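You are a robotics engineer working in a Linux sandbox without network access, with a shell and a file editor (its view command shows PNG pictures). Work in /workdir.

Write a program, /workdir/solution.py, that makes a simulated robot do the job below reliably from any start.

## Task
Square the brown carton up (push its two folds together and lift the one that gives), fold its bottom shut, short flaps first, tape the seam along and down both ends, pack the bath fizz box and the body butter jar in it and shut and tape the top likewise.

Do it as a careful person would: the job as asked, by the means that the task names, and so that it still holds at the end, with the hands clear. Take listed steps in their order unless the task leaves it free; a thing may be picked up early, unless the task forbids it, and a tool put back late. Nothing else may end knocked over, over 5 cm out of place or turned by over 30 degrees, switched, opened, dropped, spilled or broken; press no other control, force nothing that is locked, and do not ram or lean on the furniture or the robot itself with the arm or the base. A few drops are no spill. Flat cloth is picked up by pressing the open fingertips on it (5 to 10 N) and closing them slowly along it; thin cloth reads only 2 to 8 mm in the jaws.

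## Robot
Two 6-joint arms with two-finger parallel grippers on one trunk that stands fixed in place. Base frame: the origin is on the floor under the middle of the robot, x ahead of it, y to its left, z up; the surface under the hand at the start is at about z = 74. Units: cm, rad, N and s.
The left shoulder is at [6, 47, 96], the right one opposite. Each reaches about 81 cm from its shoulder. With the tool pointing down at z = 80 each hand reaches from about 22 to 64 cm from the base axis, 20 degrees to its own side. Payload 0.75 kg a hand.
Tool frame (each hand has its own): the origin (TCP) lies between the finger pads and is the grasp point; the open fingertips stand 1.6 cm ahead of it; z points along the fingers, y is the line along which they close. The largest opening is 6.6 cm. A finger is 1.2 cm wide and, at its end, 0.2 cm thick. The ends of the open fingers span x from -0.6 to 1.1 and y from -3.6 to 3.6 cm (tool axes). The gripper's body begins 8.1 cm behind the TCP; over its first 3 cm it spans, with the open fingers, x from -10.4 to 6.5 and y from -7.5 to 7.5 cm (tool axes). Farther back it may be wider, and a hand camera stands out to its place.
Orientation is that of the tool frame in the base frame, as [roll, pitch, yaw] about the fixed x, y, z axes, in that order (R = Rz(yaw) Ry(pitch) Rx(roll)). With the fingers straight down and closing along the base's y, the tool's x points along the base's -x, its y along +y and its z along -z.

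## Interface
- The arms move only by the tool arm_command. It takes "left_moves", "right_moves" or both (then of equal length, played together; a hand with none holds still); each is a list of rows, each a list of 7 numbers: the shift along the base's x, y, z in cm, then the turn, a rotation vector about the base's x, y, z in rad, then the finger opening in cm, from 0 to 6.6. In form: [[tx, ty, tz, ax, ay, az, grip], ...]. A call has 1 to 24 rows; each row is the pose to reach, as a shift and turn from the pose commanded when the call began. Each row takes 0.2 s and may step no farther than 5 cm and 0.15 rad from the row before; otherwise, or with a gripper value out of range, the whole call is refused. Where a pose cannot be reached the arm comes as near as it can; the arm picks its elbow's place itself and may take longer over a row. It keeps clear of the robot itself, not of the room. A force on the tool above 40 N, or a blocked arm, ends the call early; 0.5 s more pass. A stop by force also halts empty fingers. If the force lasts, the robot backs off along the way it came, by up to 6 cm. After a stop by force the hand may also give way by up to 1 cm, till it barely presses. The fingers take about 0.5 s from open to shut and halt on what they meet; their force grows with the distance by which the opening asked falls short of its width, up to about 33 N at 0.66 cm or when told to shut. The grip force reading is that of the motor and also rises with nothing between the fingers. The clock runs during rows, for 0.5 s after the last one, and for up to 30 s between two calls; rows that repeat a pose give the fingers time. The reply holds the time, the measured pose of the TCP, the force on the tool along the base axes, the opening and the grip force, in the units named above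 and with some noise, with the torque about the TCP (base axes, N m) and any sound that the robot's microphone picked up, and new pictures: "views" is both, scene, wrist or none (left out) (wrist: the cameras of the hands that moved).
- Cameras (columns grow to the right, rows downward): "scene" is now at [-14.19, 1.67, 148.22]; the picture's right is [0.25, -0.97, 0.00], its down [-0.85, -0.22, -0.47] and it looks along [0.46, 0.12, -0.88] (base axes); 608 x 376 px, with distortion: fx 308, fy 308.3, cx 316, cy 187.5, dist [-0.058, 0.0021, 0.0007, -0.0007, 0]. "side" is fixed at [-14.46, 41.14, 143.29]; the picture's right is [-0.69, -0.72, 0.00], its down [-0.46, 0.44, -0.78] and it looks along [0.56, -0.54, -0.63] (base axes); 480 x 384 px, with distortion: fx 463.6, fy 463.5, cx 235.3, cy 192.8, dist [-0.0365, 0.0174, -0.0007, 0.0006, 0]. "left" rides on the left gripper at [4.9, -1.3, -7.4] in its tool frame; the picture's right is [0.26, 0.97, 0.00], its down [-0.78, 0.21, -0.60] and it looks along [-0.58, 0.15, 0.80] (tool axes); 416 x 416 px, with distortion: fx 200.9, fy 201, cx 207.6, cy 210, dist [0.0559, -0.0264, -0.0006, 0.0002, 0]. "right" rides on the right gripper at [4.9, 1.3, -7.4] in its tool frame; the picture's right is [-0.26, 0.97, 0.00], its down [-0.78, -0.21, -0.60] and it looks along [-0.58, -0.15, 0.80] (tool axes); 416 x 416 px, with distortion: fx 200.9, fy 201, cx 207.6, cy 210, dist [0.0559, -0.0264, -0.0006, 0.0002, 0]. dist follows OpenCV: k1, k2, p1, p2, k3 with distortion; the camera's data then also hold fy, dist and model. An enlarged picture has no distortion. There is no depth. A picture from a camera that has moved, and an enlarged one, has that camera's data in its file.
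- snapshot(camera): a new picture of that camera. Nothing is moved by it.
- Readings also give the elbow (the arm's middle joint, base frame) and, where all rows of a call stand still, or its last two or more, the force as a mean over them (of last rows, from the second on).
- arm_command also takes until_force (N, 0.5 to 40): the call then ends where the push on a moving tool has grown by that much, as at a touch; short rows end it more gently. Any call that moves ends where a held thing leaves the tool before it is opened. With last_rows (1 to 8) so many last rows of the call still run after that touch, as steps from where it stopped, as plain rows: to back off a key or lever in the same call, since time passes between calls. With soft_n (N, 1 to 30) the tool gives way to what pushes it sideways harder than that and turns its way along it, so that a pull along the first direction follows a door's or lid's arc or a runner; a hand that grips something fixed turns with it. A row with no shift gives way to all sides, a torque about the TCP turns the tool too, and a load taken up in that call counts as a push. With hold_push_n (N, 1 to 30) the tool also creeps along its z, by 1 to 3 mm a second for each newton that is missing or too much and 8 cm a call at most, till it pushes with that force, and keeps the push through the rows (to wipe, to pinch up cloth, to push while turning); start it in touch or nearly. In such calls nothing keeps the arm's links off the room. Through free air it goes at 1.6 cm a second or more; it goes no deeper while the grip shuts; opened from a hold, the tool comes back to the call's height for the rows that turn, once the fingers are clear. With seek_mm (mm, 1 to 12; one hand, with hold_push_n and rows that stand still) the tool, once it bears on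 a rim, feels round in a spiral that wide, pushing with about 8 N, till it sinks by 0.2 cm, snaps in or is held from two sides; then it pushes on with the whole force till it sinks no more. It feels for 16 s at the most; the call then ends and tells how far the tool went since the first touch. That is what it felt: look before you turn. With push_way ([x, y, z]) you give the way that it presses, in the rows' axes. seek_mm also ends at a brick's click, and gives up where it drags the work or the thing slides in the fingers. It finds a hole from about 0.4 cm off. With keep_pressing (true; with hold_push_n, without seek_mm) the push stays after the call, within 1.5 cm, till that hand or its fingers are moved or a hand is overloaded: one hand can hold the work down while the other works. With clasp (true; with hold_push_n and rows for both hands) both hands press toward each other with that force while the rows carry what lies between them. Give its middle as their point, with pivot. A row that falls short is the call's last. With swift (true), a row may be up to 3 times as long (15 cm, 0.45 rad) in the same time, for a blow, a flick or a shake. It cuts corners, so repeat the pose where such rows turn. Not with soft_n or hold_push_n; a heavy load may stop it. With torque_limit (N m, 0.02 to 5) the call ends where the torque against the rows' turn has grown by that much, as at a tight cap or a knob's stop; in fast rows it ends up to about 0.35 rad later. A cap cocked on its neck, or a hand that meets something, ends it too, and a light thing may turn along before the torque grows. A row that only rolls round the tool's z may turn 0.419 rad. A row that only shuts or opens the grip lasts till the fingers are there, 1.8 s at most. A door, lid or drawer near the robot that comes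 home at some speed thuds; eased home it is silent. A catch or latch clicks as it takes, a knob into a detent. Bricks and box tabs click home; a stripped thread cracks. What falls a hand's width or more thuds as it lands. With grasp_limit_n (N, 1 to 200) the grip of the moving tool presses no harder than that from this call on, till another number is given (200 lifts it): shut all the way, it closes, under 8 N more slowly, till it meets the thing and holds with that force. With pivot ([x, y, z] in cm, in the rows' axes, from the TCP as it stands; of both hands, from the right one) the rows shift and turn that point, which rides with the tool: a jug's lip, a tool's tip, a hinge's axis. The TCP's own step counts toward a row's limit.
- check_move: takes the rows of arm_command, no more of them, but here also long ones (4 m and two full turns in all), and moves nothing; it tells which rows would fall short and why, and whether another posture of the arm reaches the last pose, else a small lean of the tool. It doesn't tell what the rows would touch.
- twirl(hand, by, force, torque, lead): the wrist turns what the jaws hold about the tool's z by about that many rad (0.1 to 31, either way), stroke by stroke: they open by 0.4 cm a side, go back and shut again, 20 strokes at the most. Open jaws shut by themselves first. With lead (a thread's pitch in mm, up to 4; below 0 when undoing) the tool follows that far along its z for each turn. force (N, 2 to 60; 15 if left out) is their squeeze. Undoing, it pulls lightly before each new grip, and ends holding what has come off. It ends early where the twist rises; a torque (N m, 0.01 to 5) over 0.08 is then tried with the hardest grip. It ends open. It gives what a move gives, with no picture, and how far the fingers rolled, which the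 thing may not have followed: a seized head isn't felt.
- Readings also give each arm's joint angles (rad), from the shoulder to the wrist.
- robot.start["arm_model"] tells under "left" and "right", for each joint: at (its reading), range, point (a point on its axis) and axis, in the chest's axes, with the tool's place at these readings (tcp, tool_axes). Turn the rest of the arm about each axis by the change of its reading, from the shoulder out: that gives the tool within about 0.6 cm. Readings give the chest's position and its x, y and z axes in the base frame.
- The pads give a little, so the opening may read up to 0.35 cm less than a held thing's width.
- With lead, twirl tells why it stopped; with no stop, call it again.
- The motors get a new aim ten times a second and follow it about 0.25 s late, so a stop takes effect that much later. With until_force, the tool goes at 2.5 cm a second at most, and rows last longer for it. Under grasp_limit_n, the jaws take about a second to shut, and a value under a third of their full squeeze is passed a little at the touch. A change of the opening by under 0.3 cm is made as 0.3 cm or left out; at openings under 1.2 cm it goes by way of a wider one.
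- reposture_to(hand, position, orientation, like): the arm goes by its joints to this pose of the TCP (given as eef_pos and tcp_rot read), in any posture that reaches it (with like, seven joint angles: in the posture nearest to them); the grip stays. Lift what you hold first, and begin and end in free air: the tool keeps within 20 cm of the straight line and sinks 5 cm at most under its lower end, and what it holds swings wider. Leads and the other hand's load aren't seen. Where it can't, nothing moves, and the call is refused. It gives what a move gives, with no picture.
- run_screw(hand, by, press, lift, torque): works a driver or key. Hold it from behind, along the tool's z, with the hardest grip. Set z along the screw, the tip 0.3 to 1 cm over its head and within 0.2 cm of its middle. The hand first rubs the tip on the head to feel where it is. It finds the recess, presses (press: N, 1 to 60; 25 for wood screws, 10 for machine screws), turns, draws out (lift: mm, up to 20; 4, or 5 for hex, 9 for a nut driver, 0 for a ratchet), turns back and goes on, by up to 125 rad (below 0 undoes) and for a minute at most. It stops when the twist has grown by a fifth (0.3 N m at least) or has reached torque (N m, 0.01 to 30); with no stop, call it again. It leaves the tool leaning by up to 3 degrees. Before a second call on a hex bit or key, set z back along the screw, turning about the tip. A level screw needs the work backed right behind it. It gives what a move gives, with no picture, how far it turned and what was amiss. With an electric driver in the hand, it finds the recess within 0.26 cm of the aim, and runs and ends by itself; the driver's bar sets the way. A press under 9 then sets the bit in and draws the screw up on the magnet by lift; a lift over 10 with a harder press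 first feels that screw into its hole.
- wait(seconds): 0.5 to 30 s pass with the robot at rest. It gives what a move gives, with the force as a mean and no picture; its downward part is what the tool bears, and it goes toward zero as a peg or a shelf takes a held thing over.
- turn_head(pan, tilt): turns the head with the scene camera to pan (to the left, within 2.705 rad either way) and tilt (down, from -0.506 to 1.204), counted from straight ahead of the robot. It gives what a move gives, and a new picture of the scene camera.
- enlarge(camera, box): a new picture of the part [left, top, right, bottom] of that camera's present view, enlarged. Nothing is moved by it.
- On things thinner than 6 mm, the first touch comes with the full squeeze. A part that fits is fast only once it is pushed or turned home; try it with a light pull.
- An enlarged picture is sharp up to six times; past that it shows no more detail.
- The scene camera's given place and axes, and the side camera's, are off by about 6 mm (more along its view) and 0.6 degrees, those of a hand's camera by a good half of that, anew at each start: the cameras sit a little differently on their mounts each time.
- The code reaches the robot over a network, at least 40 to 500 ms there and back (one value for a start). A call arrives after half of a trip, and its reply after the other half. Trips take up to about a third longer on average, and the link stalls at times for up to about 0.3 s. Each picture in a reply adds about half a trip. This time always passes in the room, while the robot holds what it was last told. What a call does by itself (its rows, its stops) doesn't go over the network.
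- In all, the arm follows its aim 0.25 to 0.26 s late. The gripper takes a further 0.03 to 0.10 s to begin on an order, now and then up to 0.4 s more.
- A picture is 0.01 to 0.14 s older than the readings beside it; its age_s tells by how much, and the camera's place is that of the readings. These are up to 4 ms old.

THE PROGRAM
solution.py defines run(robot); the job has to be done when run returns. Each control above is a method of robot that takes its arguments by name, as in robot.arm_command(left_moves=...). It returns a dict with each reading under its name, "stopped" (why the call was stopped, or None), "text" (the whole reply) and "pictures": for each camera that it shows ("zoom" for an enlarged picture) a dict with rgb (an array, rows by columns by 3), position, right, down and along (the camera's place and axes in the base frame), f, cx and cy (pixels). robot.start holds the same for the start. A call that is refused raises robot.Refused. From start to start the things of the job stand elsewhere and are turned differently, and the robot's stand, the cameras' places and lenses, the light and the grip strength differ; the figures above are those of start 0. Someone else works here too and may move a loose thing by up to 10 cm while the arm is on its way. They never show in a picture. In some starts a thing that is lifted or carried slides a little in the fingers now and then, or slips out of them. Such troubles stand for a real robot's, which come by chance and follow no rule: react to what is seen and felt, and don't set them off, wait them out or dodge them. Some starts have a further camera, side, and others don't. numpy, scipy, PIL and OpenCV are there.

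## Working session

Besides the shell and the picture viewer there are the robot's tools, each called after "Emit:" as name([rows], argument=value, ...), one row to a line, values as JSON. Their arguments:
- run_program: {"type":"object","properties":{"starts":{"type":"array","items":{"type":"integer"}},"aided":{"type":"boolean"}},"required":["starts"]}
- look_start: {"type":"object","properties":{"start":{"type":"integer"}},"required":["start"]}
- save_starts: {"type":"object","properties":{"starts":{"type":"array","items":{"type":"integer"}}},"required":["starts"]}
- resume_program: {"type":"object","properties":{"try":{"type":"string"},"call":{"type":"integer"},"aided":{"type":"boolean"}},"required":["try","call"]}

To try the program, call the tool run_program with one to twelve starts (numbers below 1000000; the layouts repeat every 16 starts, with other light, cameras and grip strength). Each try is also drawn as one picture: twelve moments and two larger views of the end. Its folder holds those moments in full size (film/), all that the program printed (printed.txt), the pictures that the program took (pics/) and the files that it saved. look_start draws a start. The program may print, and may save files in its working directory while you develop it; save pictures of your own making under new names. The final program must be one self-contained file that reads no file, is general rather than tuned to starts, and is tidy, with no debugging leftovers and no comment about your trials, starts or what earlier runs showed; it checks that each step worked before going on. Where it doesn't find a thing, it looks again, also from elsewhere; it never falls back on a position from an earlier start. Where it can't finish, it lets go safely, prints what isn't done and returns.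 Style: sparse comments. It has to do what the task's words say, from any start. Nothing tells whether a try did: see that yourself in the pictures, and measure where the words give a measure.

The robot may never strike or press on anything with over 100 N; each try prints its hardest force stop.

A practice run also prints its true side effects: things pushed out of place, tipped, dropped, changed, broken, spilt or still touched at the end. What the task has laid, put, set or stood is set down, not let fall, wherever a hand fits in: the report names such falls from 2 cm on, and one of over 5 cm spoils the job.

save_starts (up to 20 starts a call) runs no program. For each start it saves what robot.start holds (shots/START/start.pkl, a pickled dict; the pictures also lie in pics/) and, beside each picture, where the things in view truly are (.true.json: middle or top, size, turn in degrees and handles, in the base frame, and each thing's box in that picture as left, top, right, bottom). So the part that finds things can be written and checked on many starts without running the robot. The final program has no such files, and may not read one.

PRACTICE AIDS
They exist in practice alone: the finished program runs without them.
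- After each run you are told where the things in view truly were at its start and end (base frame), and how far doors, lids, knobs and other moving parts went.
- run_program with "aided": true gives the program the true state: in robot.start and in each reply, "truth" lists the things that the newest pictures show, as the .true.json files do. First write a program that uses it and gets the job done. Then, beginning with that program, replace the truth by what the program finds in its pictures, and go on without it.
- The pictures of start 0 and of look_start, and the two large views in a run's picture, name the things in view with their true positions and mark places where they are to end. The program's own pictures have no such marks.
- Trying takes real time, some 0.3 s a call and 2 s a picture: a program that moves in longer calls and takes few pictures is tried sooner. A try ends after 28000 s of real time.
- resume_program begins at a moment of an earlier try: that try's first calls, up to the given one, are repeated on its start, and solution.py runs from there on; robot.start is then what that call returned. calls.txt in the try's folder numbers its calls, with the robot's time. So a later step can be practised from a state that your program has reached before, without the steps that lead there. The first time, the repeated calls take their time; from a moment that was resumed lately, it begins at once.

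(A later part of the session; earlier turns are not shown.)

Emit:
run_program(starts=[35,36,37,38,39,40,41,42], aided=true)

```text
start 35: the program ran to its end; ended at 1022 s after 566 calls; force stops 0; side effects: none; picture: runs/079_start35/film.png
truly, at the start (base frame, cm): brown carton middle [36.5, -13.0, 74.2], turned -90.0 degrees; bath fizz box middle [44.8, 18.5, 77.4], turned -87.0 degrees; brown carton inside top [32.7, -13.0, 81.8], turned -90.0 degrees; body butter jar middle [35.7, 18.5, 77.6], turned -90.0 degrees; brown carton left wall middle [36.5, -10.0, 74.8], turned to 2.0 degrees (shut 90.0, open 0.0); brown carton back wall middle [36.5, -28.0, 75.1], turned to 178.0 degrees (shut 90.0, open 0.0); brown carton front top flap middle [44.6, -13.0, 74.2], turned to 0.0 degrees (shut 90.0, open 0.0); brown carton left top flap middle [44.2, -10.0, 74.8], turned to 0.0 degrees (shut 90.0, open 0.0); brown carton back top flap middle [44.6, -28.0, 75.1], turned to 0.0 degrees (shut 90.0, open 0.0); brown carton front bottom flap middle [28.3, -13.0, 74.2], turned to 0.0 degrees (shut 90.0, open 0.0); brown carton left bottom flap middle [28.7, -10.0, 74.8], turned to 0.0 degrees (shut 90.0, open 0.0); brown carton back bottom flap middle [28.3, -28.0, 75.1], turned to 0.0 degrees (shut 90.0, open 0.0); brown carton right wall middle [36.5, -31.0, 74.4], turned to 2.0 degrees (shut 90.0, open 0.0); order board middle [40.0, 18.5, 74.4], turned -90.0 degrees; brown carton right top flap middle [44.2, -31.0, 74.4], turned to -0.0 degrees (shut 90.0, open 0.0); brown carton right bottom flap middle [28.7, -31.0, 74.4], turned to -0.0 degrees (shut 90.0, open 0.0)
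truly, at the end (base frame, cm): bath fizz box middle [34.0, -6.1, 77.2], turned -8.0 degrees; brown carton inside top [37.8, -4.0, 74.8], turned -7.0 degrees; body butter jar middle [44.7, -3.9, 77.4], turned -122.0 degrees; red tape gun middle [40.5, -48.1, 76.9], turned 8.0 degrees; brown carton front top flap middle [38.2, -0.2, 82.8], turned to 90.3 degrees (shut 90.0, open 0.0); brown carton left top flap middle [31.2, -3.0, 82.4], turned to 90.0 degrees (shut 90.0, open 0.0); order board middle [40.0, 18.5, 74.4], turned -90.0 degrees; brown carton left wall middle [27.4, -2.7, 78.5], turned to 87.9 degrees (shut 90.0, open 0.0); brown carton back top flap middle [37.8, -7.9, 82.8], turned to 90.2 degrees (shut 90.0, open 0.0); brown carton right top flap middle [44.8, -5.0, 82.4], turned to 90.0 degrees (shut 90.0, open 0.0); brown carton left bottom flap middle [31.2, -3.0, 74.5], turned to 89.7 degrees (shut 90.0, open 0.0); brown carton front bottom flap middle [38.2, -0.2, 74.2], turned to 90.0 degrees (shut 90.0, open 0.0); brown carton right wall middle [48.6, -5.4, 78.5], turned to 87.9 degrees (shut 90.0, open 0.0); brown carton back wall middle [37.3, -11.7, 78.5], turned to 92.1 degrees (shut 90.0, open 0.0); brown carton back bottom flap middle [37.8, -7.9, 74.2], turned to 90.0 degrees (shut 90.0, open 0.0); brown carton right bottom flap middle [44.8, -5.0, 74.5], turned to 89.7 degrees (shut 90.0, open 0.0)
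truly, parts that move: brown carton left wall turns from 90 (shut) to 0 (open) degrees: 2 at the start, 2 to 135 on the way, 87.9 at the end; brown carton back wall turns from 90 (shut) to 0 (open) degrees: 178 at the start, 45 to 178 on the way, 92.1 at the end; brown carton front top flap turns from 90 (shut) to 0 (open) degrees: 0 at the start, -90.8 to 90.4 on the way, 90.3 at the end; brown carton left top flap turns from 90 (shut) to 0 (open) degrees: 0 at the start, 0 to 98.9 on the way, 90 at the end; brown carton back top flap turns from 90 (shut) to 0 (open) degrees: 0 at the start, -102.1 to 90.3 on the way, 90.2 at the end; brown carton front bottom flap turns from 90 (shut) to 0 (open) degrees: 0 at the start, -91.3 to 90.3 on the way, 90 at the end; brown carton left bottom flap turns from 90 (shut) to 0 (open) degrees: 0 at the start, 0 to 98.7 on the way, 89.7 at the end; brown carton back bottom flap turns from 90 (shut) to 0 (open) degrees: 0 at the start, -101.1 to 90.3 on the way, 90 at the end
done

start 36: the program ran to its end; ended at 954 s after 576 calls; force stops 0; side effects: order board was pushed out of place; picture: runs/079_start36/film.png
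truly, at the start (base frame, cm): brown carton middle [31.4, -13.0, 74.2], turned -90.0 degrees; bath fizz box middle [39.8, 18.5, 77.4], turned -87.0 degrees; brown carton inside top [27.7, -13.0, 81.8], turned -90.0 degrees; body butter jar middle [30.7, 18.5, 77.6], turned -90.0 degrees; order board middle [35.0, 18.5, 74.4], turned -90.0 degrees; brown carton left wall middle [31.4, -10.0, 74.8], turned to 2.0 degrees (shut 90.0, open 0.0); brown carton back wall middle [31.4, -28.0, 75.1], turned to 178.0 degrees (shut 90.0, open 0.0); brown carton left bottom flap middle [23.7, -10.0, 74.8], turned to 0.0 degrees (shut 90.0, open 0.0); brown carton left top flap middle [39.2, -10.0, 74.8], turned to 0.0 degrees (shut 90.0, open 0.0); brown carton front bottom flap middle [23.3, -13.0, 74.2], turned to 0.0 degrees (shut 90.0, open 0.0); brown carton front top flap middle [39.6, -13.0, 74.2], turned to 0.0 degrees (shut 90.0, open 0.0); brown carton back bottom flap middle [23.3, -28.0, 75.1], turned to 0.0 degrees (shut 90.0, open 0.0); brown carton back top flap middle [39.6, -28.0, 75.1], turned to 0.0 degrees (shut 90.0, open 0.0); red tape gun middle [36.0, -48.0, 76.9], turned 10.0 degrees
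truly, at the end (base frame, cm): brown carton middle [30.0, 13.7, 78.5], turned 25.0 degrees; bath fizz box middle [31.3, 2.7, 77.2], turned 27.0 degrees; brown carton inside top [33.3, 6.7, 74.8], turned 25.0 degrees; body butter jar middle [39.0, 11.1, 77.4], turned -78.0 degrees; brown carton front top flap middle [29.8, 14.1, 86.6], turned to -8.0 degrees (shut 90.0, open 0.0); brown carton right top flap middle [40.5, 10.0, 84.8], turned to 50.7 degrees (shut 90.0, open 0.0); brown carton left top flap middle [26.7, 3.7, 84.4], turned to 58.4 degrees (shut 90.0, open 0.0); brown carton back top flap middle [37.5, -1.1, 86.4], turned to -18.2 degrees (shut 90.0, open 0.0); order board middle [31.5, 23.1, 74.4], turned -67.0 degrees; brown carton left wall middle [23.8, 2.3, 78.5], turned to 88.0 degrees (shut 90.0, open 0.0); brown carton right wall middle [43.2, 11.3, 78.5], turned to 88.0 degrees (shut 90.0, open 0.0); brown carton front bottom flap middle [31.6, 10.2, 74.2], turned to 90.0 degrees (shut 90.0, open 0.0); brown carton back wall middle [37.0, 0.0, 78.5], turned to 92.0 degrees (shut 90.0, open 0.0); brown carton left bottom flap middle [27.2, 4.0, 74.5], turned to 89.7 degrees (shut 90.0, open 0.0); brown carton right bottom flap middle [39.8, 9.6, 74.5], turned to 89.7 degrees (shut 90.0, open 0.0); red tape gun middle [36.4, -48.0, 76.9], turned 5.0 degrees
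truly, parts that move: brown carton left wall turns from 90 (shut) to 0 (open) degrees: 2 at the start, 2 to 135 on the way, 88 at the end; brown carton back wall turns from 90 (shut) to 0 (open) degrees: 178 at the start, 45 to 178 on the way, 92 at the end; brown carton left bottom flap turns from 90 (shut) to 0 (open) degrees: 0 at the start, 0 to 90 on the way, 89.7 at the end; brown carton left top flap turns from 90 (shut) to 0 (open) degrees: 0 at the start, -1.6 to 100.1 on the way, 58.4 at the end; brown carton front bottom flap turns from 90 (shut) to 0 (open) degrees: 0 at the start, -94.7 to 90.3 on the way, 90 at the end; brown carton front top flap turns from 90 (shut) to 0 (open) degrees: 0 at the start, -94.4 to 19.8 on the way, -8 at the end; brown carton back bottom flap turns from 90 (shut) to 0 (open) degrees: 0 at the start, -98.3 to 90.3 on the way, 90 at the end; brown carton back top flap turns from 90 (shut) to 0 (open) degrees: 0 at the start, -97.4 to 1.9 on the way, -18.2 at the end
retry t=322 fold_three_flaps the right flap is not down
retry t=415 fold_three_flaps stopped in row 12 (right hand): the held thing left the tool; the comm
retry t=915 fold_three_flaps the right flap is not down
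retry t=934 fold_three_flaps the left hand cannot reach [19. 27. 88.]
retry t=944 fold_three_flaps the left hand cannot reach [19. 27. 88.]
FAILED in 10 fold_three_flaps Trouble('the left hand cannot reach [19. 27. 88.]')

start 37: the program ran to its end; ended at 856 s after 472 calls; force stops 0; side effects: none; picture: runs/079_start37/film.png
truly, at the start (base frame, cm): brown carton middle [33.0, -5.3, 74.2], turned -64.0 degrees; bath fizz box middle [45.1, 26.4, 77.4], turned -84.0 degrees; brown carton inside top [29.6, -7.0, 81.8], turned -64.0 degrees; body butter jar middle [36.0, 26.0, 77.6], turned -87.0 degrees; order board middle [40.3, 26.2, 74.4], turned -87.0 degrees; brown carton left wall middle [31.7, -2.6, 74.8], turned to 2.0 degrees (shut 90.0, open 0.0); brown carton left bottom flap middle [24.7, -6.0, 74.8], turned to 0.0 degrees (shut 90.0, open 0.0); brown carton left top flap middle [38.6, 0.8, 74.8], turned to 0.0 degrees (shut 90.0, open 0.0); brown carton front bottom flap middle [25.7, -8.9, 74.2], turned to 0.0 degrees (shut 90.0, open 0.0); brown carton back wall middle [39.5, -18.8, 75.1], turned to 178.0 degrees (shut 90.0, open 0.0); brown carton front top flap middle [40.3, -1.8, 74.2], turned to 0.0 degrees (shut 90.0, open 0.0); brown carton back bottom flap middle [32.2, -22.4, 75.1], turned to 0.0 degrees (shut 90.0, open 0.0); brown carton back top flap middle [46.9, -15.3, 75.1], turned to 0.0 degrees (shut 90.0, open 0.0); carton leaflet middle [70.6, -1.3, 87.3], turned -108.0 degrees; red tape gun middle [41.0, -43.0, 76.9], turned 10.0 degrees
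truly, at the end (base frame, cm): brown carton middle [38.8, 2.8, 79.2], turned -15.0 degrees; bath fizz box middle [33.6, -6.0, 77.5], turned -12.0 degrees; body butter jar middle [44.8, -4.8, 77.9], turned -122.0 degrees; red tape gun middle [41.5, -43.3, 76.9], turned 6.0 degrees; brown carton front top flap middle [37.8, -1.1, 83.3], turned to 90.3 degrees (shut 90.0, open 0.0); brown carton left top flap middle [30.4, -3.0, 82.8], turned to 90.0 degrees (shut 90.0, open 0.0); order board middle [40.3, 26.2, 74.4], turned -87.0 degrees; brown carton left wall middle [26.7, -1.9, 78.9], turned to 88.3 degrees (shut 90.0, open 0.0); brown carton back top flap middle [36.2, -8.7, 83.1], turned to 89.0 degrees (shut 90.0, open 0.0); brown carton right top flap middle [43.6, -6.8, 82.8], turned to 90.0 degrees (shut 90.0, open 0.0); brown carton left bottom flap middle [30.5, -2.6, 74.9], turned to 89.6 degrees (shut 90.0, open 0.0); brown carton front bottom flap middle [37.9, -0.7, 74.6], turned to 87.2 degrees (shut 90.0, open 0.0); brown carton back wall middle [35.3, -12.2, 78.5], turned to 91.7 degrees (shut 90.0, open 0.0); brown carton right wall middle [47.4, -7.5, 78.9], turned to 88.3 degrees (shut 90.0, open 0.0); brown carton back bottom flap middle [36.3, -8.3, 74.2], turned to 87.1 degrees (shut 90.0, open 0.0)
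truly, parts that move: brown carton left wall turns from 90 (shut) to 0 (open) degrees: 2 at the start, 2 to 135 on the way, 88.3 at the end; brown carton left bottom flap turns from 90 (shut) to 0 (open) degrees: 0 at the start, 0 to 91.9 on the way, 89.6 at the end; brown carton left top flap turns from 90 (shut) to 0 (open) degrees: 0 at the start, 0 to 102.2 on the way, 90 at the end; brown carton front bottom flap turns from 90 (shut) to 0 (open) degrees: 0 at the start, -99.2 to 90.3 on the way, 87.2 at the end; brown carton back wall turns from 90 (shut) to 0 (open) degrees: 178 at the start, 45 to 178 on the way, 91.7 at the end; brown carton front top flap turns from 90 (shut) to 0 (open) degrees: 0 at the start, -104.4 to 90.3 on the way, 90.3 at the end; brown carton back bottom flap turns from 90 (shut) to 0 (open) degrees: 0 at the start, -99.4 to 90.3 on the way, 87.1 at the end; brown carton back top flap turns from 90 (shut) to 0 (open) degrees: 0 at the start, -109.5 to 90.3 on the way, 89 at the end
done

start 38: the program ran to its end; ended at 365 s after 220 calls; force stops 1, the hardest at 40 N; side effects: none; picture: runs/079_start38/film.png
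truly, at the start (base frame, cm): brown carton middle [36.5, -12.6, 74.2], turned -96.0 degrees; bath fizz box middle [35.8, 11.2, 77.4], turned -168.0 degrees; brown carton inside top [32.8, -12.2, 81.8], turned -96.0 degrees; body butter jar middle [34.3, 20.2, 77.6], turned -171.0 degrees; order board middle [35.0, 15.9, 74.4], turned -171.0 degrees; brown carton left bottom flap middle [29.1, -8.8, 74.8], turned to 0.0 degrees (shut 90.0, open 0.0); brown carton front bottom flap middle [28.4, -11.7, 74.2], turned to 0.0 degrees (shut 90.0, open 0.0); brown carton left wall middle [36.8, -9.6, 74.8], turned to 2.0 degrees (shut 90.0, open 0.0); brown carton back bottom flap middle [26.7, -26.6, 75.1], turned to 0.0 degrees (shut 90.0, open 0.0); brown carton left top flap middle [44.5, -10.5, 74.8], turned to 0.0 degrees (shut 90.0, open 0.0); brown carton back wall middle [34.8, -27.5, 75.1], turned to 178.0 degrees (shut 90.0, open 0.0); brown carton front top flap middle [44.6, -13.5, 74.2], turned to 0.0 degrees (shut 90.0, open 0.0); brown carton back top flap middle [42.9, -28.4, 75.1], turned to 0.0 degrees (shut 90.0, open 0.0)
truly, at the end (base frame, cm): brown carton middle [35.0, 8.3, 85.9], turned -168.0 degrees; bath fizz box middle [35.2, 12.7, 77.4], turned -168.0 degrees; brown carton inside top [36.5, 0.8, 89.6], turned -168.0 degrees; body butter jar middle [33.5, 21.3, 77.6], turned -169.0 degrees; brown carton right bottom flap middle [29.0, -1.0, 91.4], turned to 64.7 degrees (shut 90.0, open 0.0); brown carton back bottom flap middle [37.5, -8.5, 93.7], turned to -24.1 degrees (shut 90.0, open 0.0); brown carton front bottom flap middle [34.4, 11.2, 92.6], turned to -50.8 degrees (shut 90.0, open 0.0); brown carton left bottom flap middle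 [43.6, 2.4, 92.2], turned to 51.5 degrees (shut 90.0, open 0.0); brown carton right wall middle [25.6, -1.5, 85.9], turned to 86.6 degrees (shut 90.0, open 0.0); brown carton back wall middle [37.2, -6.9, 85.9], turned to 93.4 degrees (shut 90.0, open 0.0); brown carton left wall middle [46.5, 2.8, 85.9], turned to 86.6 degrees (shut 90.0, open 0.0); brown carton right top flap middle [25.5, -1.5, 78.1], turned to -1.2 degrees (shut 90.0, open 0.0); brown carton front top flap middle [35.0, 7.9, 77.8], turned to 5.8 degrees (shut 90.0, open 0.0); brown carton back top flap middle [37.3, -7.3, 77.8], turned to -5.4 degrees (shut 90.0, open 0.0); brown carton left top flap middle [46.5, 2.8, 78.1], turned to 1.0 degrees (shut 90.0, open 0.0); order board middle [34.3, 17.2, 74.4], turned -169.0 degrees
truly, parts that move: brown carton left bottom flap turns from 90 (shut) to 0 (open) degrees: 0 at the start, 0 to 101.1 on the way, 51.5 at the end; brown carton front bottom flap turns from 90 (shut) to 0 (open) degrees: 0 at the start, -103 to 1.7 on the way, -50.8 at the end; brown carton left wall turns from 90 (shut) to 0 (open) degrees: 2 at the start, 2 to 135 on the way, 86.6 at the end; brown carton back bottom flap turns from 90 (shut) to 0 (open) degrees: 0 at the start, -98 to 33.9 on the way, -24.1 at the end; brown carton left top flap turns from 90 (shut) to 0 (open) degrees: 0 at the start, 0 to 1.4 on the way, 1 at the end; brown carton back wall turns from 90 (shut) to 0 (open) degrees: 178 at the start, 45 to 178 on the way, 93.4 at the end; brown carton front top flap turns from 90 (shut) to 0 (open) degrees: 0 at the start, 0 to 15 on the way, 5.8 at the end; brown carton back top flap turns from 90 (shut) to 0 (open) degrees: 0 at the start, -12.9 to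 1.3 on the way, -5.4 at the end
retry t=232 fold_three_flaps stopped in row 7 (right hand): the force on the tool passed its limit 
retry t=330 fold_three_flaps the right flap is not down
retry t=346 fold_three_flaps the right hand cannot reach [ 39.  -1. 104.]
FAILED in 3 fold_three_flaps Trouble('the carton has been moved')

start 39: the program ran to its end; ended at 997 s after 608 calls; force stops 0; side effects: none; picture: runs/079_start39/film.png
truly, at the start (base frame, cm): brown carton middle [36.2, 8.2, 74.2], turned -105.0 degrees; bath fizz box middle [46.1, 31.9, 77.4], turned -83.0 degrees; brown carton inside top [32.6, 9.1, 81.8], turned -105.0 degrees; body butter jar middle [37.0, 31.3, 77.6], turned -86.0 degrees; brown carton back wall middle [32.4, -6.3, 75.1], turned to 178.0 degrees (shut 90.0, open 0.0); brown carton back top flap middle [40.3, -8.4, 75.1], turned to 0.0 degrees (shut 90.0, open 0.0); brown carton back bottom flap middle [24.5, -4.3, 75.1], turned to 0.0 degrees (shut 90.0, open 0.0); brown carton left wall middle [36.9, 11.1, 74.8], turned to 2.0 degrees (shut 90.0, open 0.0); brown carton front top flap middle [44.0, 6.1, 74.2], turned to 0.0 degrees (shut 90.0, open 0.0); brown carton left top flap middle [44.4, 9.1, 74.8], turned to 0.0 degrees (shut 90.0, open 0.0); brown carton front bottom flap middle [28.3, 10.2, 74.2], turned to 0.0 degrees (shut 90.0, open 0.0); brown carton left bottom flap middle [29.4, 13.0, 74.8], turned to 0.0 degrees (shut 90.0, open 0.0); order board middle [41.3, 31.6, 74.4], turned -86.0 degrees; carton leaflet middle [69.9, 0.7, 87.3], turned -85.0 degrees; red tape gun middle [41.0, -38.0, 76.9], turned 10.0 degrees
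truly, at the end (base frame, cm): bath fizz box middle [33.4, -5.2, 77.2], turned -16.0 degrees; brown carton inside top [36.7, -4.5, 74.8], turned -15.0 degrees; body butter jar middle [44.6, -5.1, 77.4], turned -144.0 degrees; brown carton front top flap middle [37.7, -0.8, 82.8], turned to 90.2 degrees (shut 90.0, open 0.0); brown carton left top flap middle [30.3, -2.7, 82.4], turned to 89.9 degrees (shut 90.0, open 0.0); red tape gun middle [40.6, -38.1, 76.9], turned 11.0 degrees; brown carton left wall middle [26.6, -1.8, 78.5], turned to 88.1 degrees (shut 90.0, open 0.0); order board middle [41.3, 31.6, 74.4], turned -86.0 degrees; brown carton back top flap middle [36.2, -8.4, 82.8], turned to 90.2 degrees (shut 90.0, open 0.0); brown carton right top flap middle [43.5, -6.4, 82.4], turned to 89.9 degrees (shut 90.0, open 0.0); brown carton left bottom flap middle [30.3, -2.7, 74.6], turned to 89.7 degrees (shut 90.0, open 0.0); brown carton front bottom flap middle [37.7, -0.7, 74.2], turned to 89.8 degrees (shut 90.0, open 0.0); brown carton back wall middle [35.2, -12.0, 78.5], turned to 91.9 degrees (shut 90.0, open 0.0); brown carton right wall middle [47.2, -7.3, 78.5], turned to 88.1 degrees (shut 90.0, open 0.0); brown carton back bottom flap middle [36.2, -8.3, 74.2], turned to 89.8 degrees (shut 90.0, open 0.0)
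truly, parts that move: brown carton back wall turns from 90 (shut) to 0 (open) degrees: 178 at the start, 45 to 178 on the way, 91.9 at the end; brown carton back top flap turns from 90 (shut) to 0 (open) degrees: 0 at the start, -99.9 to 90.3 on the way, 90.2 at the end; brown carton back bottom flap turns from 90 (shut) to 0 (open) degrees: 0 at the start, -99.1 to 90.3 on the way, 89.8 at the end; brown carton left wall turns from 90 (shut) to 0 (open) degrees: 2 at the start, 2 to 135 on the way, 88.1 at the end; brown carton front top flap turns from 90 (shut) to 0 (open) degrees: 0 at the start, -98.9 to 90.3 on the way, 90.2 at the end; brown carton left top flap turns from 90 (shut) to 0 (open) degrees: 0 at the start, 0 to 101.2 on the way, 89.9 at the end; brown carton front bottom flap turns from 90 (shut) to 0 (open) degrees: 0 at the start, -93.7 to 90.3 on the way, 89.8 at the end; brown carton left bottom flap turns from 90 (shut) to 0 (open) degrees: 0 at the start, 0 to 95.6 on the way, 89.7 at the end
retry t=731 fold_three_flaps the right flap is not down
done

start 40: the program ran to its end; ended at 1239 s after 648 calls; force stops 0; side effects: order gun is still touched; picture: runs/079_start40/film.png
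truly, at the start (base frame, cm): brown carton middle [37.6, -7.6, 74.2], turned 17.0 degrees; bath fizz box middle [44.8, 20.8, 77.4], turned -92.0 degrees; brown carton inside top [38.6, -11.2, 81.8], turned 17.0 degrees; body butter jar middle [35.8, 21.7, 77.6], turned -95.0 degrees; order board middle [40.0, 21.3, 74.4], turned -95.0 degrees; brown carton back top flap middle [49.6, 4.5, 75.1], turned to 0.0 degrees (shut 90.0, open 0.0); brown carton front top flap middle [35.2, 0.1, 74.2], turned to 0.0 degrees (shut 90.0, open 0.0); brown carton left top flap middle [32.5, -1.1, 74.8], turned to 0.0 degrees (shut 90.0, open 0.0); brown carton back wall middle [51.9, -3.3, 75.1], turned to 178.0 degrees (shut 90.0, open 0.0); brown carton left wall middle [34.7, -8.5, 74.8], turned to 2.0 degrees (shut 90.0, open 0.0); brown carton left bottom flap middle [36.9, -15.9, 74.8], turned to 0.0 degrees (shut 90.0, open 0.0); brown carton front bottom flap middle [39.9, -15.4, 74.2], turned to 0.0 degrees (shut 90.0, open 0.0); brown carton back bottom flap middle [54.3, -11.1, 75.1], turned to 0.0 degrees (shut 90.0, open 0.0)
truly, at the end (base frame, cm): brown carton middle [38.3, 2.6, 78.5], turned -20.0 degrees; bath fizz box middle [31.2, -7.0, 77.2], turned -33.0 degrees; brown carton inside top [35.8, -4.6, 74.8], turned -20.0 degrees; body butter jar middle [40.3, -6.7, 77.5], turned -132.0 degrees; red tape gun middle [38.2, -26.3, 110.8], turned 100.0 degrees; brown carton front top flap middle [38.7, 3.8, 86.4], turned to -18.4 degrees (shut 90.0, open 0.0); brown carton left top flap middle [29.5, -2.3, 82.7], turned to 85.0 degrees (shut 90.0, open 0.0); order board middle [40.0, 21.3, 74.4], turned -95.0 degrees; brown carton left wall middle [25.9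, -1.1, 78.5], turned to 88.0 degrees (shut 90.0, open 0.0); brown carton back top flap middle [34.6, -9.4, 85.4], turned to 47.1 degrees (shut 90.0, open 0.0); brown carton right top flap middle [42.4, -7.1, 82.5], turned to 88.4 degrees (shut 90.0, open 0.0); brown carton left bottom flap middle [29.5, -2.3, 74.5], turned to 89.7 degrees (shut 90.0, open 0.0); brown carton front bottom flap middle [37.0, -1.0, 74.2], turned to 90.0 degrees (shut 90.0, open 0.0); brown carton back wall middle [33.6, -12.0, 78.5], turned to 92.0 degrees (shut 90.0, open 0.0); brown carton right wall middle [46.0, -8.3, 78.5], turned to 88.0 degrees (shut 90.0, open 0.0); brown carton back bottom flap middle [34.9, -8.4, 74.2], turned to 90.0 degrees (shut 90.0, open 0.0)
truly, parts that move: brown carton back top flap turns from 90 (shut) to 0 (open) degrees: 0 at the start, -98.2 to 90.4 on the way, 47.1 at the end; brown carton front top flap turns from 90 (shut) to 0 (open) degrees: 0 at the start, -106.8 to 80.8 on the way, -18.4 at the end; brown carton left top flap turns from 90 (shut) to 0 (open) degrees: 0 at the start, -0.6 to 104.3 on the way, 85 at the end; brown carton back wall turns from 90 (shut) to 0 (open) degrees: 178 at the start, 45 to 178 on the way, 92 at the end; brown carton left wall turns from 90 (shut) to 0 (open) degrees: 2 at the start, 2 to 135 on the way, 88 at the end; brown carton left bottom flap turns from 90 (shut) to 0 (open) degrees: 0 at the start, 0 to 91.9 on the way, 89.7 at the end; brown carton front bottom flap turns from 90 (shut) to 0 (open) degrees: 0 at the start, -105.9 to 90.3 on the way, 90 at the end; brown carton back bottom flap turns from 90 (shut) to 0 (open) degrees: 0 at the start, -95.5 to 90.3 on the way, 90 at the end
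retry t=245 stand_up the carton does not stand square in its place
retry t=946 tape the roller has caught
retry t=1034 tape the strip of tape is not whole
retry t=1112 tape the roller has caught
FAILED in 12 tape Trouble('the strip of tape is not whole')

start 41: the program ran to its end; ended at 831 s after 514 calls; force stops 0; side effects: none; picture: runs/079_start41/film.png
truly, at the start (base frame, cm): brown carton middle [40.0, -9.6, 74.2], turned -92.0 degrees; bath fizz box middle [46.8, 14.5, 77.4], turned -94.0 degrees; brown carton inside top [36.3, -9.4, 81.8], turned -92.0 degrees; body butter jar middle [37.8, 15.7, 77.6], turned -97.0 degrees; order board middle [42.0, 15.1, 74.4], turned -97.0 degrees; brown carton back wall middle [39.4, -24.5, 75.1], turned to 178.0 degrees (shut 90.0, open 0.0); brown carton back bottom flap middle [31.3, -24.2, 75.1], turned to 0.0 degrees (shut 90.0, open 0.0); brown carton back top flap middle [47.6, -24.8, 75.1], turned to 0.0 degrees (shut 90.0, open 0.0); brown carton front bottom flap middle [31.8, -9.3, 74.2], turned to 0.0 degrees (shut 90.0, open 0.0); brown carton left wall middle [40.1, -6.5, 74.8], turned to 2.0 degrees (shut 90.0, open 0.0); brown carton left bottom flap middle [32.3, -6.3, 74.8], turned to 0.0 degrees (shut 90.0, open 0.0); brown carton front top flap middle [48.1, -9.9, 74.2], turned to 0.0 degrees (shut 90.0, open 0.0); brown carton left top flap middle [47.8, -6.8, 74.8], turned to 0.0 degrees (shut 90.0, open 0.0); carton leaflet middle [70.5, -12.5, 87.3], turned -100.0 degrees; red tape gun middle [41.0, -53.0, 76.9], turned 10.0 degrees
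truly, at the end (base frame, cm): brown carton middle [39.0, 2.7, 79.1], turned -16.0 degrees; bath fizz box middle [33.5, -5.8, 77.4], turned -16.0 degrees; brown carton inside top [36.9, -4.6, 75.1], turned -16.0 degrees; body butter jar middle [44.7, -5.0, 77.8], turned -122.0 degrees; red tape gun middle [41.1, -52.9, 76.9], turned 9.0 degrees; brown carton front top flap middle [37.9, -1.1, 83.2], turned to 90.3 degrees (shut 90.0, open 0.0); brown carton left top flap middle [30.6, -2.9, 82.7], turned to 90.0 degrees (shut 90.0, open 0.0); brown carton left wall middle [26.9, -1.9, 78.8], turned to 87.6 degrees (shut 90.0, open 0.0); order board middle [42.0, 15.1, 74.4], turned -97.0 degrees; brown carton back top flap middle [36.4, -8.7, 82.9], turned to 90.3 degrees (shut 90.0, open 0.0); brown carton left bottom flap middle [30.7, -2.6, 74.8], turned to 89.6 degrees (shut 90.0, open 0.0); brown carton right top flap middle [43.7, -6.9, 82.7], turned to 90.0 degrees (shut 90.0, open 0.0); brown carton front bottom flap middle [38.0, -0.8, 74.5], turned to 87.9 degrees (shut 90.0, open 0.0); brown carton back wall middle [35.4, -12.2, 78.5], turned to 92.4 degrees (shut 90.0, open 0.0); brown carton right wall middle [47.5, -7.7, 78.8], turned to 87.6 degrees (shut 90.0, open 0.0); brown carton back bottom flap middle [36.5, -8.4, 74.2], turned to 87.9 degrees (shut 90.0, open 0.0)
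truly, parts that move: brown carton back wall turns from 90 (shut) to 0 (open) degrees: 178 at the start, 45 to 178 on the way, 92.4 at the end; brown carton back bottom flap turns from 90 (shut) to 0 (open) degrees: 0 at the start, -98.5 to 90.3 on the way, 87.9 at the end; brown carton back top flap turns from 90 (shut) to 0 (open) degrees: 0 at the start, -93.9 to 90.4 on the way, 90.3 at the end; brown carton front bottom flap turns from 90 (shut) to 0 (open) degrees: 0 at the start, -94.3 to 90.3 on the way, 87.9 at the end; brown carton left wall turns from 90 (shut) to 0 (open) degrees: 2 at the start, 2 to 135 on the way, 87.6 at the end; brown carton left bottom flap turns from 90 (shut) to 0 (open) degrees: 0 at the start, 0 to 93.3 on the way, 89.6 at the end; brown carton front top flap turns from 90 (shut) to 0 (open) degrees: 0 at the start, -102.9 to 90.3 on the way, 90.3 at the end; brown carton left top flap turns from 90 (shut) to 0 (open) degrees: 0 at the start, -0.1 to 102 on the way, 90 at the end
done

start 42: the program ran to its end; ended at 522 s after 346 calls; force stops 0; side effects: none; picture: runs/079_start42/film.png
truly, at the start (base frame, cm): brown carton middle [39.7, -0.7, 74.2], turned -105.0 degrees; bath fizz box middle [43.1, 32.3, 77.4], turned 78.0 degrees; brown carton inside top [36.1, 0.2, 81.8], turned -105.0 degrees; body butter jar middle [51.8, 29.9, 77.6], turned 75.0 degrees; brown carton front bottom flap middle [31.8, 1.4, 74.2], turned to 0.0 degrees (shut 90.0, open 0.0); brown carton left bottom flap middle [33.0, 4.2, 74.8], turned to 0.0 degrees (shut 90.0, open 0.0); brown carton back bottom flap middle [28.0, -13.1, 75.1], turned to 0.0 degrees (shut 90.0, open 0.0); brown carton left wall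 middle [40.4, 2.2, 74.8], turned to 2.0 degrees (shut 90.0, open 0.0); brown carton back wall middle [35.9, -15.2, 75.1], turned to 178.0 degrees (shut 90.0, open 0.0); brown carton right bottom flap middle [27.6, -16.1, 74.4], turned to -0.0 degrees (shut 90.0, open 0.0); brown carton right wall middle [35.1, -18.1, 74.4], turned to 2.0 degrees (shut 90.0, open 0.0); brown carton left top flap middle [47.9, 0.3, 74.8], turned to 0.0 degrees (shut 90.0, open 0.0); brown carton front top flap middle [47.6, -2.8, 74.2], turned to 0.0 degrees (shut 90.0, open 0.0); brown carton back top flap middle [43.8, -17.3, 75.1], turned to 0.0 degrees (shut 90.0, open 0.0); brown carton right top flap middle [42.6, -20.1, 74.4], turned to -0.0 degrees (shut 90.0, open 0.0); order board middle [47.7, 31.0, 74.4], turned 75.0 degrees
truly, at the end (base frame, cm): brown carton middle [34.8, -1.4, 78.5], turned -17.0 degrees; bath fizz box middle [43.1, 32.3, 77.4], turned 78.0 degrees; brown carton inside top [32.5, -8.8, 75.1], turned -17.0 degrees; body butter jar middle [51.8, 29.9, 77.6], turned 75.0 degrees; brown carton back top flap middle [30.1, -18.6, 86.2], turned to -47.0 degrees (shut 90.0, open 0.0); brown carton front top flap middle [35.7, 1.6, 85.3], turned to -47.0 degrees (shut 90.0, open 0.0); brown carton back wall middle [30.8, -16.2, 79.1], turned to 92.5 degrees (shut 90.0, open 0.0); brown carton right top flap middle [43.1, -11.6, 86.6], turned to 0.4 degrees (shut 90.0, open 0.0); brown carton left top flap middle [22.7, -5.3, 86.6], turned to -0.1 degrees (shut 90.0, open 0.0); brown carton right wall middle [43.0, -12.0, 78.8], turned to 87.5 degrees (shut 90.0, open 0.0); brown carton back bottom flap middle [31.9, -12.7, 74.5], turned to 87.5 degrees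 (shut 90.0, open 0.0); brown carton left wall middle [22.6, -5.6, 78.8], turned to 87.5 degrees (shut 90.0, open 0.0); brown carton right bottom flap middle [39.3, -11.1, 74.9], turned to 89.6 degrees (shut 90.0, open 0.0); brown carton left bottom flap middle [26.2, -6.7, 74.9], turned to 89.6 degrees (shut 90.0, open 0.0); order board middle [47.7, 31.0, 74.4], turned 75.0 degrees; red tape gun middle [46.8, -45.4, 76.9], turned 14.0 degrees
truly, parts that move: brown carton front bottom flap turns from 90 (shut) to 0 (open) degrees: 0 at the start, -95.8 to 90.3 on the way, 87.5 at the end; brown carton left bottom flap turns from 90 (shut) to 0 (open) degrees: 0 at the start, 0 to 97 on the way, 89.6 at the end; brown carton back bottom flap turns from 90 (shut) to 0 (open) degrees: 0 at the start, -96.5 to 90.3 on the way, 87.5 at the end; brown carton left wall turns from 90 (shut) to 0 (open) degrees: 2 at the start, 2 to 135 on the way, 87.5 at the end; brown carton back wall turns from 90 (shut) to 0 (open) degrees: 178 at the start, 45 to 178 on the way, 92.5 at the end; brown carton right bottom flap turns from 90 (shut) to 0 (open) degrees: -0 at the start, -0 to 101 on the way, 89.6 at the end; brown carton right wall turns from 90 (shut) to 0 (open) degrees: 2 at the start, 2 to 135 on the way, 87.5 at the end; brown carton left top flap turns from 90 (shut) to 0 (open) degrees: 0 at the start, -0.1 to 0 on the way, -0.1 at the end
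retry t=494 pack_box the left hand cannot reach [73.  4. 97.]
retry t=503 pack_box the left hand cannot reach [73.  4. 97.]
retry t=512 pack_box the left hand cannot reach [73.  4. 97.]
FAILED in 8 pack_box Trouble('the left hand cannot reach [73.  4. 97.]')
```

```bash
cd /workdir; cat st.sh; for r in 36 38 39; do echo "#### $r"; ./st.sh 079_start$r 0 14 2000 150 | grep -B14 "right flap is not down" | head -16; done
```

```text
#!/bin/bash
# st.sh RUN FROM TO [N] [WIDTH] : condensed log of the stages
awk "/^== $2 /,/^== $3 /" runs/$1/log.txt | grep -vE '^  |Traceback|^$|^RETRY|^retreat|^CK' | sed -E 's/e1z=\S+ //; s/ t=[0-9]+//; s/-0\.0([, ])/0\1/g; s/([ ,=-])0\./\1./g; s/^([a-z]{4})[a-z_]*:/\1:/; s/the force on the tool passed its limit//; s/<run_path>.//; s/ m=.*//; s/,(85.9|78.5) / /; s/ th=(89|90|91)//' | head -${4:-60} | cut -c1-${5:-150}
#### 36
SEE carton fold_short_flaps:17 32,-6,-18,0,-49,-48,92,89 err 0,.0,.5,-2.0 F-0,1,4,-13
fold:4 c=31.8,-6.0 y-19 th=92 F[-49 -49 88 102] | r 7.3,-16.6,11.2 e=-.1,-.1,.7 F=10,4,1 
fold:5 c=31.8,-6.0 y-19 th=92 F[-49 -49 88 102] | r 7.4,-15.0,7.1 e=0,0,0 F=0,-2,5 
fold:6 c=31.8,-6.0 y-19 th=92 F[-49 -49 88 102] | r 7.4,-15.0,7.2 e=0,.1,.1 F=-8,-2,-1 
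fold:7 c=31.8,-6.0 y-19 th=92 F[-49 -49 88 102] | r 7.4,-11.7,4.4 e=.1,.1,.1 F=-7,-6,2 
fold:8 c=31.8,-6.0 y-19 th=92 F[-49 -47 88 102] | r 7.6,-11.8,4.3 e=.2,0,.0 F=0,-1,2 o=1.4/0 
fold:10 c=32.0,-5.6,86.1 y-19 th=92 F[-47 -50 82 97] pitch=-88 | l 1.6,3.2,-.5 e=-.1,-.5,1.2 F=5,-16,2 
fold:11 c=32.0,-4.8 y-19 F[-47 19 82 96] | r 7.7,-5.6,4.5 e=.2,-.1,.6 F=-10,-13,4 o=.6/6 
SEE carton fold_right_flap:13 32,-5,-19,0,-49,33,90,100 err .0,-.2,.4,-.1 F-2,14,8,4
fold:14 c=32.3,-4.0,85.8 y-19 F[-47 21 82 96] | l 2.0,2.9,-.6 e=.2,-.1,1.0 F=8,-14,1 | r 7.6,-5.3,4.3 e=.2,0,.5 F=-5,-8,7 o=.9/5 
fold:16 c=32.7,-2.3 y-12 th=87 F[-44 36 82 95] | r 7.2,-4.1,4.1 e=.2,.4,2.2 F=-1,-5,24 
SEE carton fold_right_flap:17 32,-2,-10,0,-88,39,90,90 err -.6,-.1,2.0,-2.6 F-44,3,8,-5
fold:18 c=33.6,-.4,85.5 y-10 th=87 F[-28 37 82 95] | r 7.2,-3.9,3.6 e=1.0,-.2,3.1 F=-14,-24,25 
SEE carton fold_right_flap:19 32,-1,-4,0,-100,41,90,90 err -2.1,-.7,6.4,-2.6 F-72,4,8,-5
Trouble: the right flap is not down
--
#### 38
SEE carton fold_short_flaps:17 34,-5,-22,0,-53,-46,92,98 err -.1,-.3,.3,-1.4 F-2,2,33,-12
fold:4 c=34.2,-5.2 y-22 F[-51 -48 59 111] | r 7.3,-16.6,11.7 e=-.1,-.1,.8 F=10,4,3 
fold:5 c=34.2,-5.2 y-22 F[-51 -48 59 111] | r 7.4,-15.2,7.5 e=0,-.1,.1 F=2,-0,6 
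fold:6 c=34.2,-5.2 y-22 F[-51 -48 59 111] | r 7.3,-15.0,7.3 e=0,.1,-.1 F=1,0,6 
fold:7 c=34.2,-5.2 y-22 F[-51 -48 59 111] | r 7.4,-11.9,4.4 e=.1,.1,0 F=-8,-6,1 
fold:8 c=34.2,-5.2 y-22 F[-51 -48 59 111] | r 7.5,-11.8,4.4 e=.2,.2,.0 F=0,1,2 o=3.5/0 
fold:10 c=34.5,-5.0 y-24 th=93 F[-56 -49 59 111] | l 1.0,3.3,-2.1 e=-.4,-.2,-.4 F=4,-16,2 
fold:11 c=35.0,-2.5,85.8 y-18 th=87 F[-51 2 52 108] | r 7.1,-8.1,4.1 e=.1,-.1,.1 F=-11,-15,-1 o=.5/4 
SEE carton fold_right_flap:13 35,-3,-18,0,-53,33,90,100 err -.3,-.8,.2,-2.7 F-2,31,38,-8
fold:14 c=35.3,-.7,85.8 y-12 th=87 F[-51 2 53 105] | l 1.9,1.0,-1.8 e=0,0,-.1 F=7,-14,-4 | r 7.0,-8.0,3.8 e=.2,-.2,-.1 F=-12,-18,-2 o=.4/2 
fold:16 c=36.1,1.6,86.1 y5 th=87 F[-51 -24 54 104] pitch=-87 | r 4.5,-8.6,1.7 e=.0,0,-.2 F=2,0,6 
SEE carton fold_right_flap:17 35,-1,-12,0,-71,64,90,90 err -1.4,-2.6,-17.1,-2.7 F-20,88,36,-14
fold:18 c=35.8,2.4,85.8 y11 th=87 F[-51 -25 53 101] | r 4.5,-7.6,.2 e=.2,-.2,-.3 F=-10,-13,0 
SEE carton fold_right_flap:19 34,3,62,0,-98,14,90,90 err -1.8,.9,50.8,-2.6 F-47,39,37,-11
Trouble: the right flap is not down
#### 39
SEE carton fold_short_flaps:17 37,-5,-17,0,-51,-48,92,109 err .2,-.1,1.2,-2.6 F-2,0,-3,9
fold:4 c=36.9,-4.9,78.6 y-18 th=87 F[-49 -49 94 99] | r 7.9,-16.5,11.1 e=.1,0,.7 F=2,0,6 
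fold:5 c=36.9,-4.9,78.6 y-18 th=87 F[-49 -49 94 99] | r 7.8,-15.0,7.1 e=0,-.1,.0 F=2,-0,5 
fold:6 c=36.9,-4.9,78.6 y-18 th=87 F[-49 -49 94 99] | r 7.9,-14.9,7.0 e=.1,.0,-.1 F=-10,-1,3 
fold:7 c=36.9,-4.9,78.6 y-18 th=87 F[-49 -49 94 99] | r 7.8,-11.7,4.2 e=.1,.0,0 F=-8,-6,3 
fold:8 c=36.9,-4.9,78.6 y-18 th=87 F[-49 -49 94 99] | r 8.0,-11.7,4.1 e=.2,.0,-.1 F=-2,0,4 o=3.5/0 
fold:10 c=36.9,-5.0,78.6 y-19 th=87 F[-49 -51 87 95] | l 2.0,3.6,-.7 e=0,-.6,1.0 F=8,-15,-2 
fold:11 c=37.1,-4.7,78.6 y-16 th=88 F[-49 32 88 94] | r 7.6,-4.9,4.5 e=.3,-.1,.5 F=-12,-14,7 o=1.1/5 
SEE carton fold_right_flap:13 37,-5,-16,0,-51,33,90,100 err .2,-.2,.2,-2.1 F-2,1,2,6
fold:14 c=37.1,-4.7,78.6 y-16 th=88 F[-49 36 88 93] | l 2.3,3.8,-.5 e=.3,-.2,1.2 F=-6,13,2 | r 7.6,-4.5,4.3 e=.0,0,.4 F=13,12,8 o=1.4/5 
fold:16 c=37.2,-1.4,78.6 y1 th=88 F[-49 -3 84 80] | r 6.6,-6.6,1.5 e=-.1,.0,-.4 F=2,1,4 
SEE carton fold_right_flap:17 37,-3,-3,0,-64,86,90,90 err .1,-1.4,-4.2,-2.1 F-15,89,6,10
fold:18 c=36.9,.7,78.6 y13 th=88 F[-49 -18 83 76] | r 6.5,-7.4,1.1 e=.3,-.1,.6 F=-11,-14,10 
SEE carton fold_right_flap:19 36,-0,-45,0,-23,46,90,90 err -1.2,-.9,-57.9,-2.1 F26,64,7,14
Trouble: the right flap is not down
```

```bash
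cd /workdir && diff dev/job_075.py dev/job_078.py | head -80
```

```text
347a348,349
>             if not soft:  # the flaps have to swing past the robot's plate
>                 mid += vec(39 - mid[0], 0, 2) * np.interp(k, (0, 0.5, 0.7, 1), (0, 0.7, 0.7, 0)) * min(4 * share, 1)
411c413
<             self.make_room(31.5)
---
>             self.make_room()
495,496c497,498
<         self.path('right', *[astride(c, a, np.interp(a, (-90, -10, 42), (90, 10, -8)), 0, ahead=0.18)
<                              for a in np.linspace(start, 42, 9)], speed=6)
---
>         self.path('right', *[astride(c, a, np.interp(a, (-90, -10, 42), (90, 10, -8)), 0,
>                                      np.interp(a, (-25, 5), (5.7, 4.8)), 0.18) for a in np.linspace(start, 42, 9)], speed=6)
498,501c500,502
<         self.both({'left': on_end(c, 'left', -1.3, 3.8, -3.1), 'right': astride(c, 48, -2, 0, 5.5, 0.18)}, speed=3)
<         self.path('right', astride(c, 52, 6, 4.5, 5.3), grasp_limit_n=200, speed=3)
<         self.path('right', *[astride(c, a, tilt, 4.5, r) for a, tilt, r in
<                              ((58, 15, 5.2), (65, 24, 5.1), (78, 35, 5), (90, 35, 5))], speed=5)
---
>         self.both({'left': on_end(c, 'left', -1.3, 3.6, -3.1), 'right': astride(c, 44, -6, 0, 4.8, 0.18)}, speed=3)
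>         way = ((46, -4, 1.8), (49, 0, 2.4), (52, 4, 3), (55, 9, 3.6), (58, 15, 4.2), (65, 24, 4.5), (78, 35, 4.5), (90, 35, 4.5))
>         self.path('right', *[astride(c, *point, 4.9) for point in way], grasp_limit_n=200, speed=5)
524,531c525,531
<         self.pinned, goal = True, PLACE[c.roll]
<         if not stands(c, goal, 1.3, 4, 90):
<             self.bear_down()
<             spin = turn(Z, goal.yaw - c.yaw)
<             self.both({h: (goal.mid + spin @ (arm.p - c.mid) - 0.4 * Z * (h == 'right'), spin @ arm.R, None)
<                        for h, arm in self.rig.arm.items()}, speed=2.5, spin=0.15)
<             self.carton = replace(goal, flaps=c.flaps)
<             c = self.look()
---
>         self.pinned = True
>         self.bear_down()
>         self.rig.shift('right', -0.4 * Z)
>         for _ in range(2):
>             if not stands(c, PLACE[c.roll], 1.3, 5, 90):
>                 self.slide(*HANDS)
>                 c = self.look()
534a535,541
>     def slide(self, *hands):
>         """Brings the shut carton to its place under the hands that press on it."""
>         c, goal, arm = self.carton, PLACE[self.carton.roll], self.rig.arm
>         spin = turn(Z, goal.yaw - c.yaw)
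>         self.both({h: (goal.mid + spin @ (arm[h].p - c.mid), spin @ arm[h].R, None) for h in hands}, speed=2.5, spin=0.15)
>         self.carton = replace(goal, flaps=c.flaps)
> 
552,554c559,561
<     def make_room(self, least):
<         """Pins the shut carton, and slides it away if it is nearer to the robot than this."""
<         for _ in range(4):
---
>     def make_room(self):
>         """Pins the shut carton, and slides it back if it has strayed or is too near to the robot."""
>         for tries_left in (2, 1, 0):
556c563,564
<             if c.mid[0] > least:
---
>             goal = PLACE[c.roll]
>             if c.mid[0] > goal.mid[0] - 1.4 and (stands(c, goal, 3, 9, 90) or not tries_left):
558c566,567
<             self.path('left', (self.rig.arm['left'].p + min(least + 1 - c.mid[0], 3) * X, None, None), speed=2)
---
>             self.slide('left')
>             self.pinned = abs(self.look().yaw - goal.yaw) < 8
651c660
<         c = self.make_room(35.6 if self.carton.roll == TOP_UP else 29.5)
---
>         c = self.make_room()
712,714c721,728
<         run((-14, 0.5, 60), speed=5)
<         place(-13.3, 0, 60, -0.4)
<         sounds += on_wall(-1, 9.3, (0, -1.5, -2.9), 60)
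---
>         run((-14, 0.2, 60), speed=5)
>         for first in (-0.5, -1.6):
>             place(-13.3, first, 60, -0.4)
>             run((-9.3, first, 60, -0.6))
>             if rig.lag('right')[2] < 0.75:
>                 break
```

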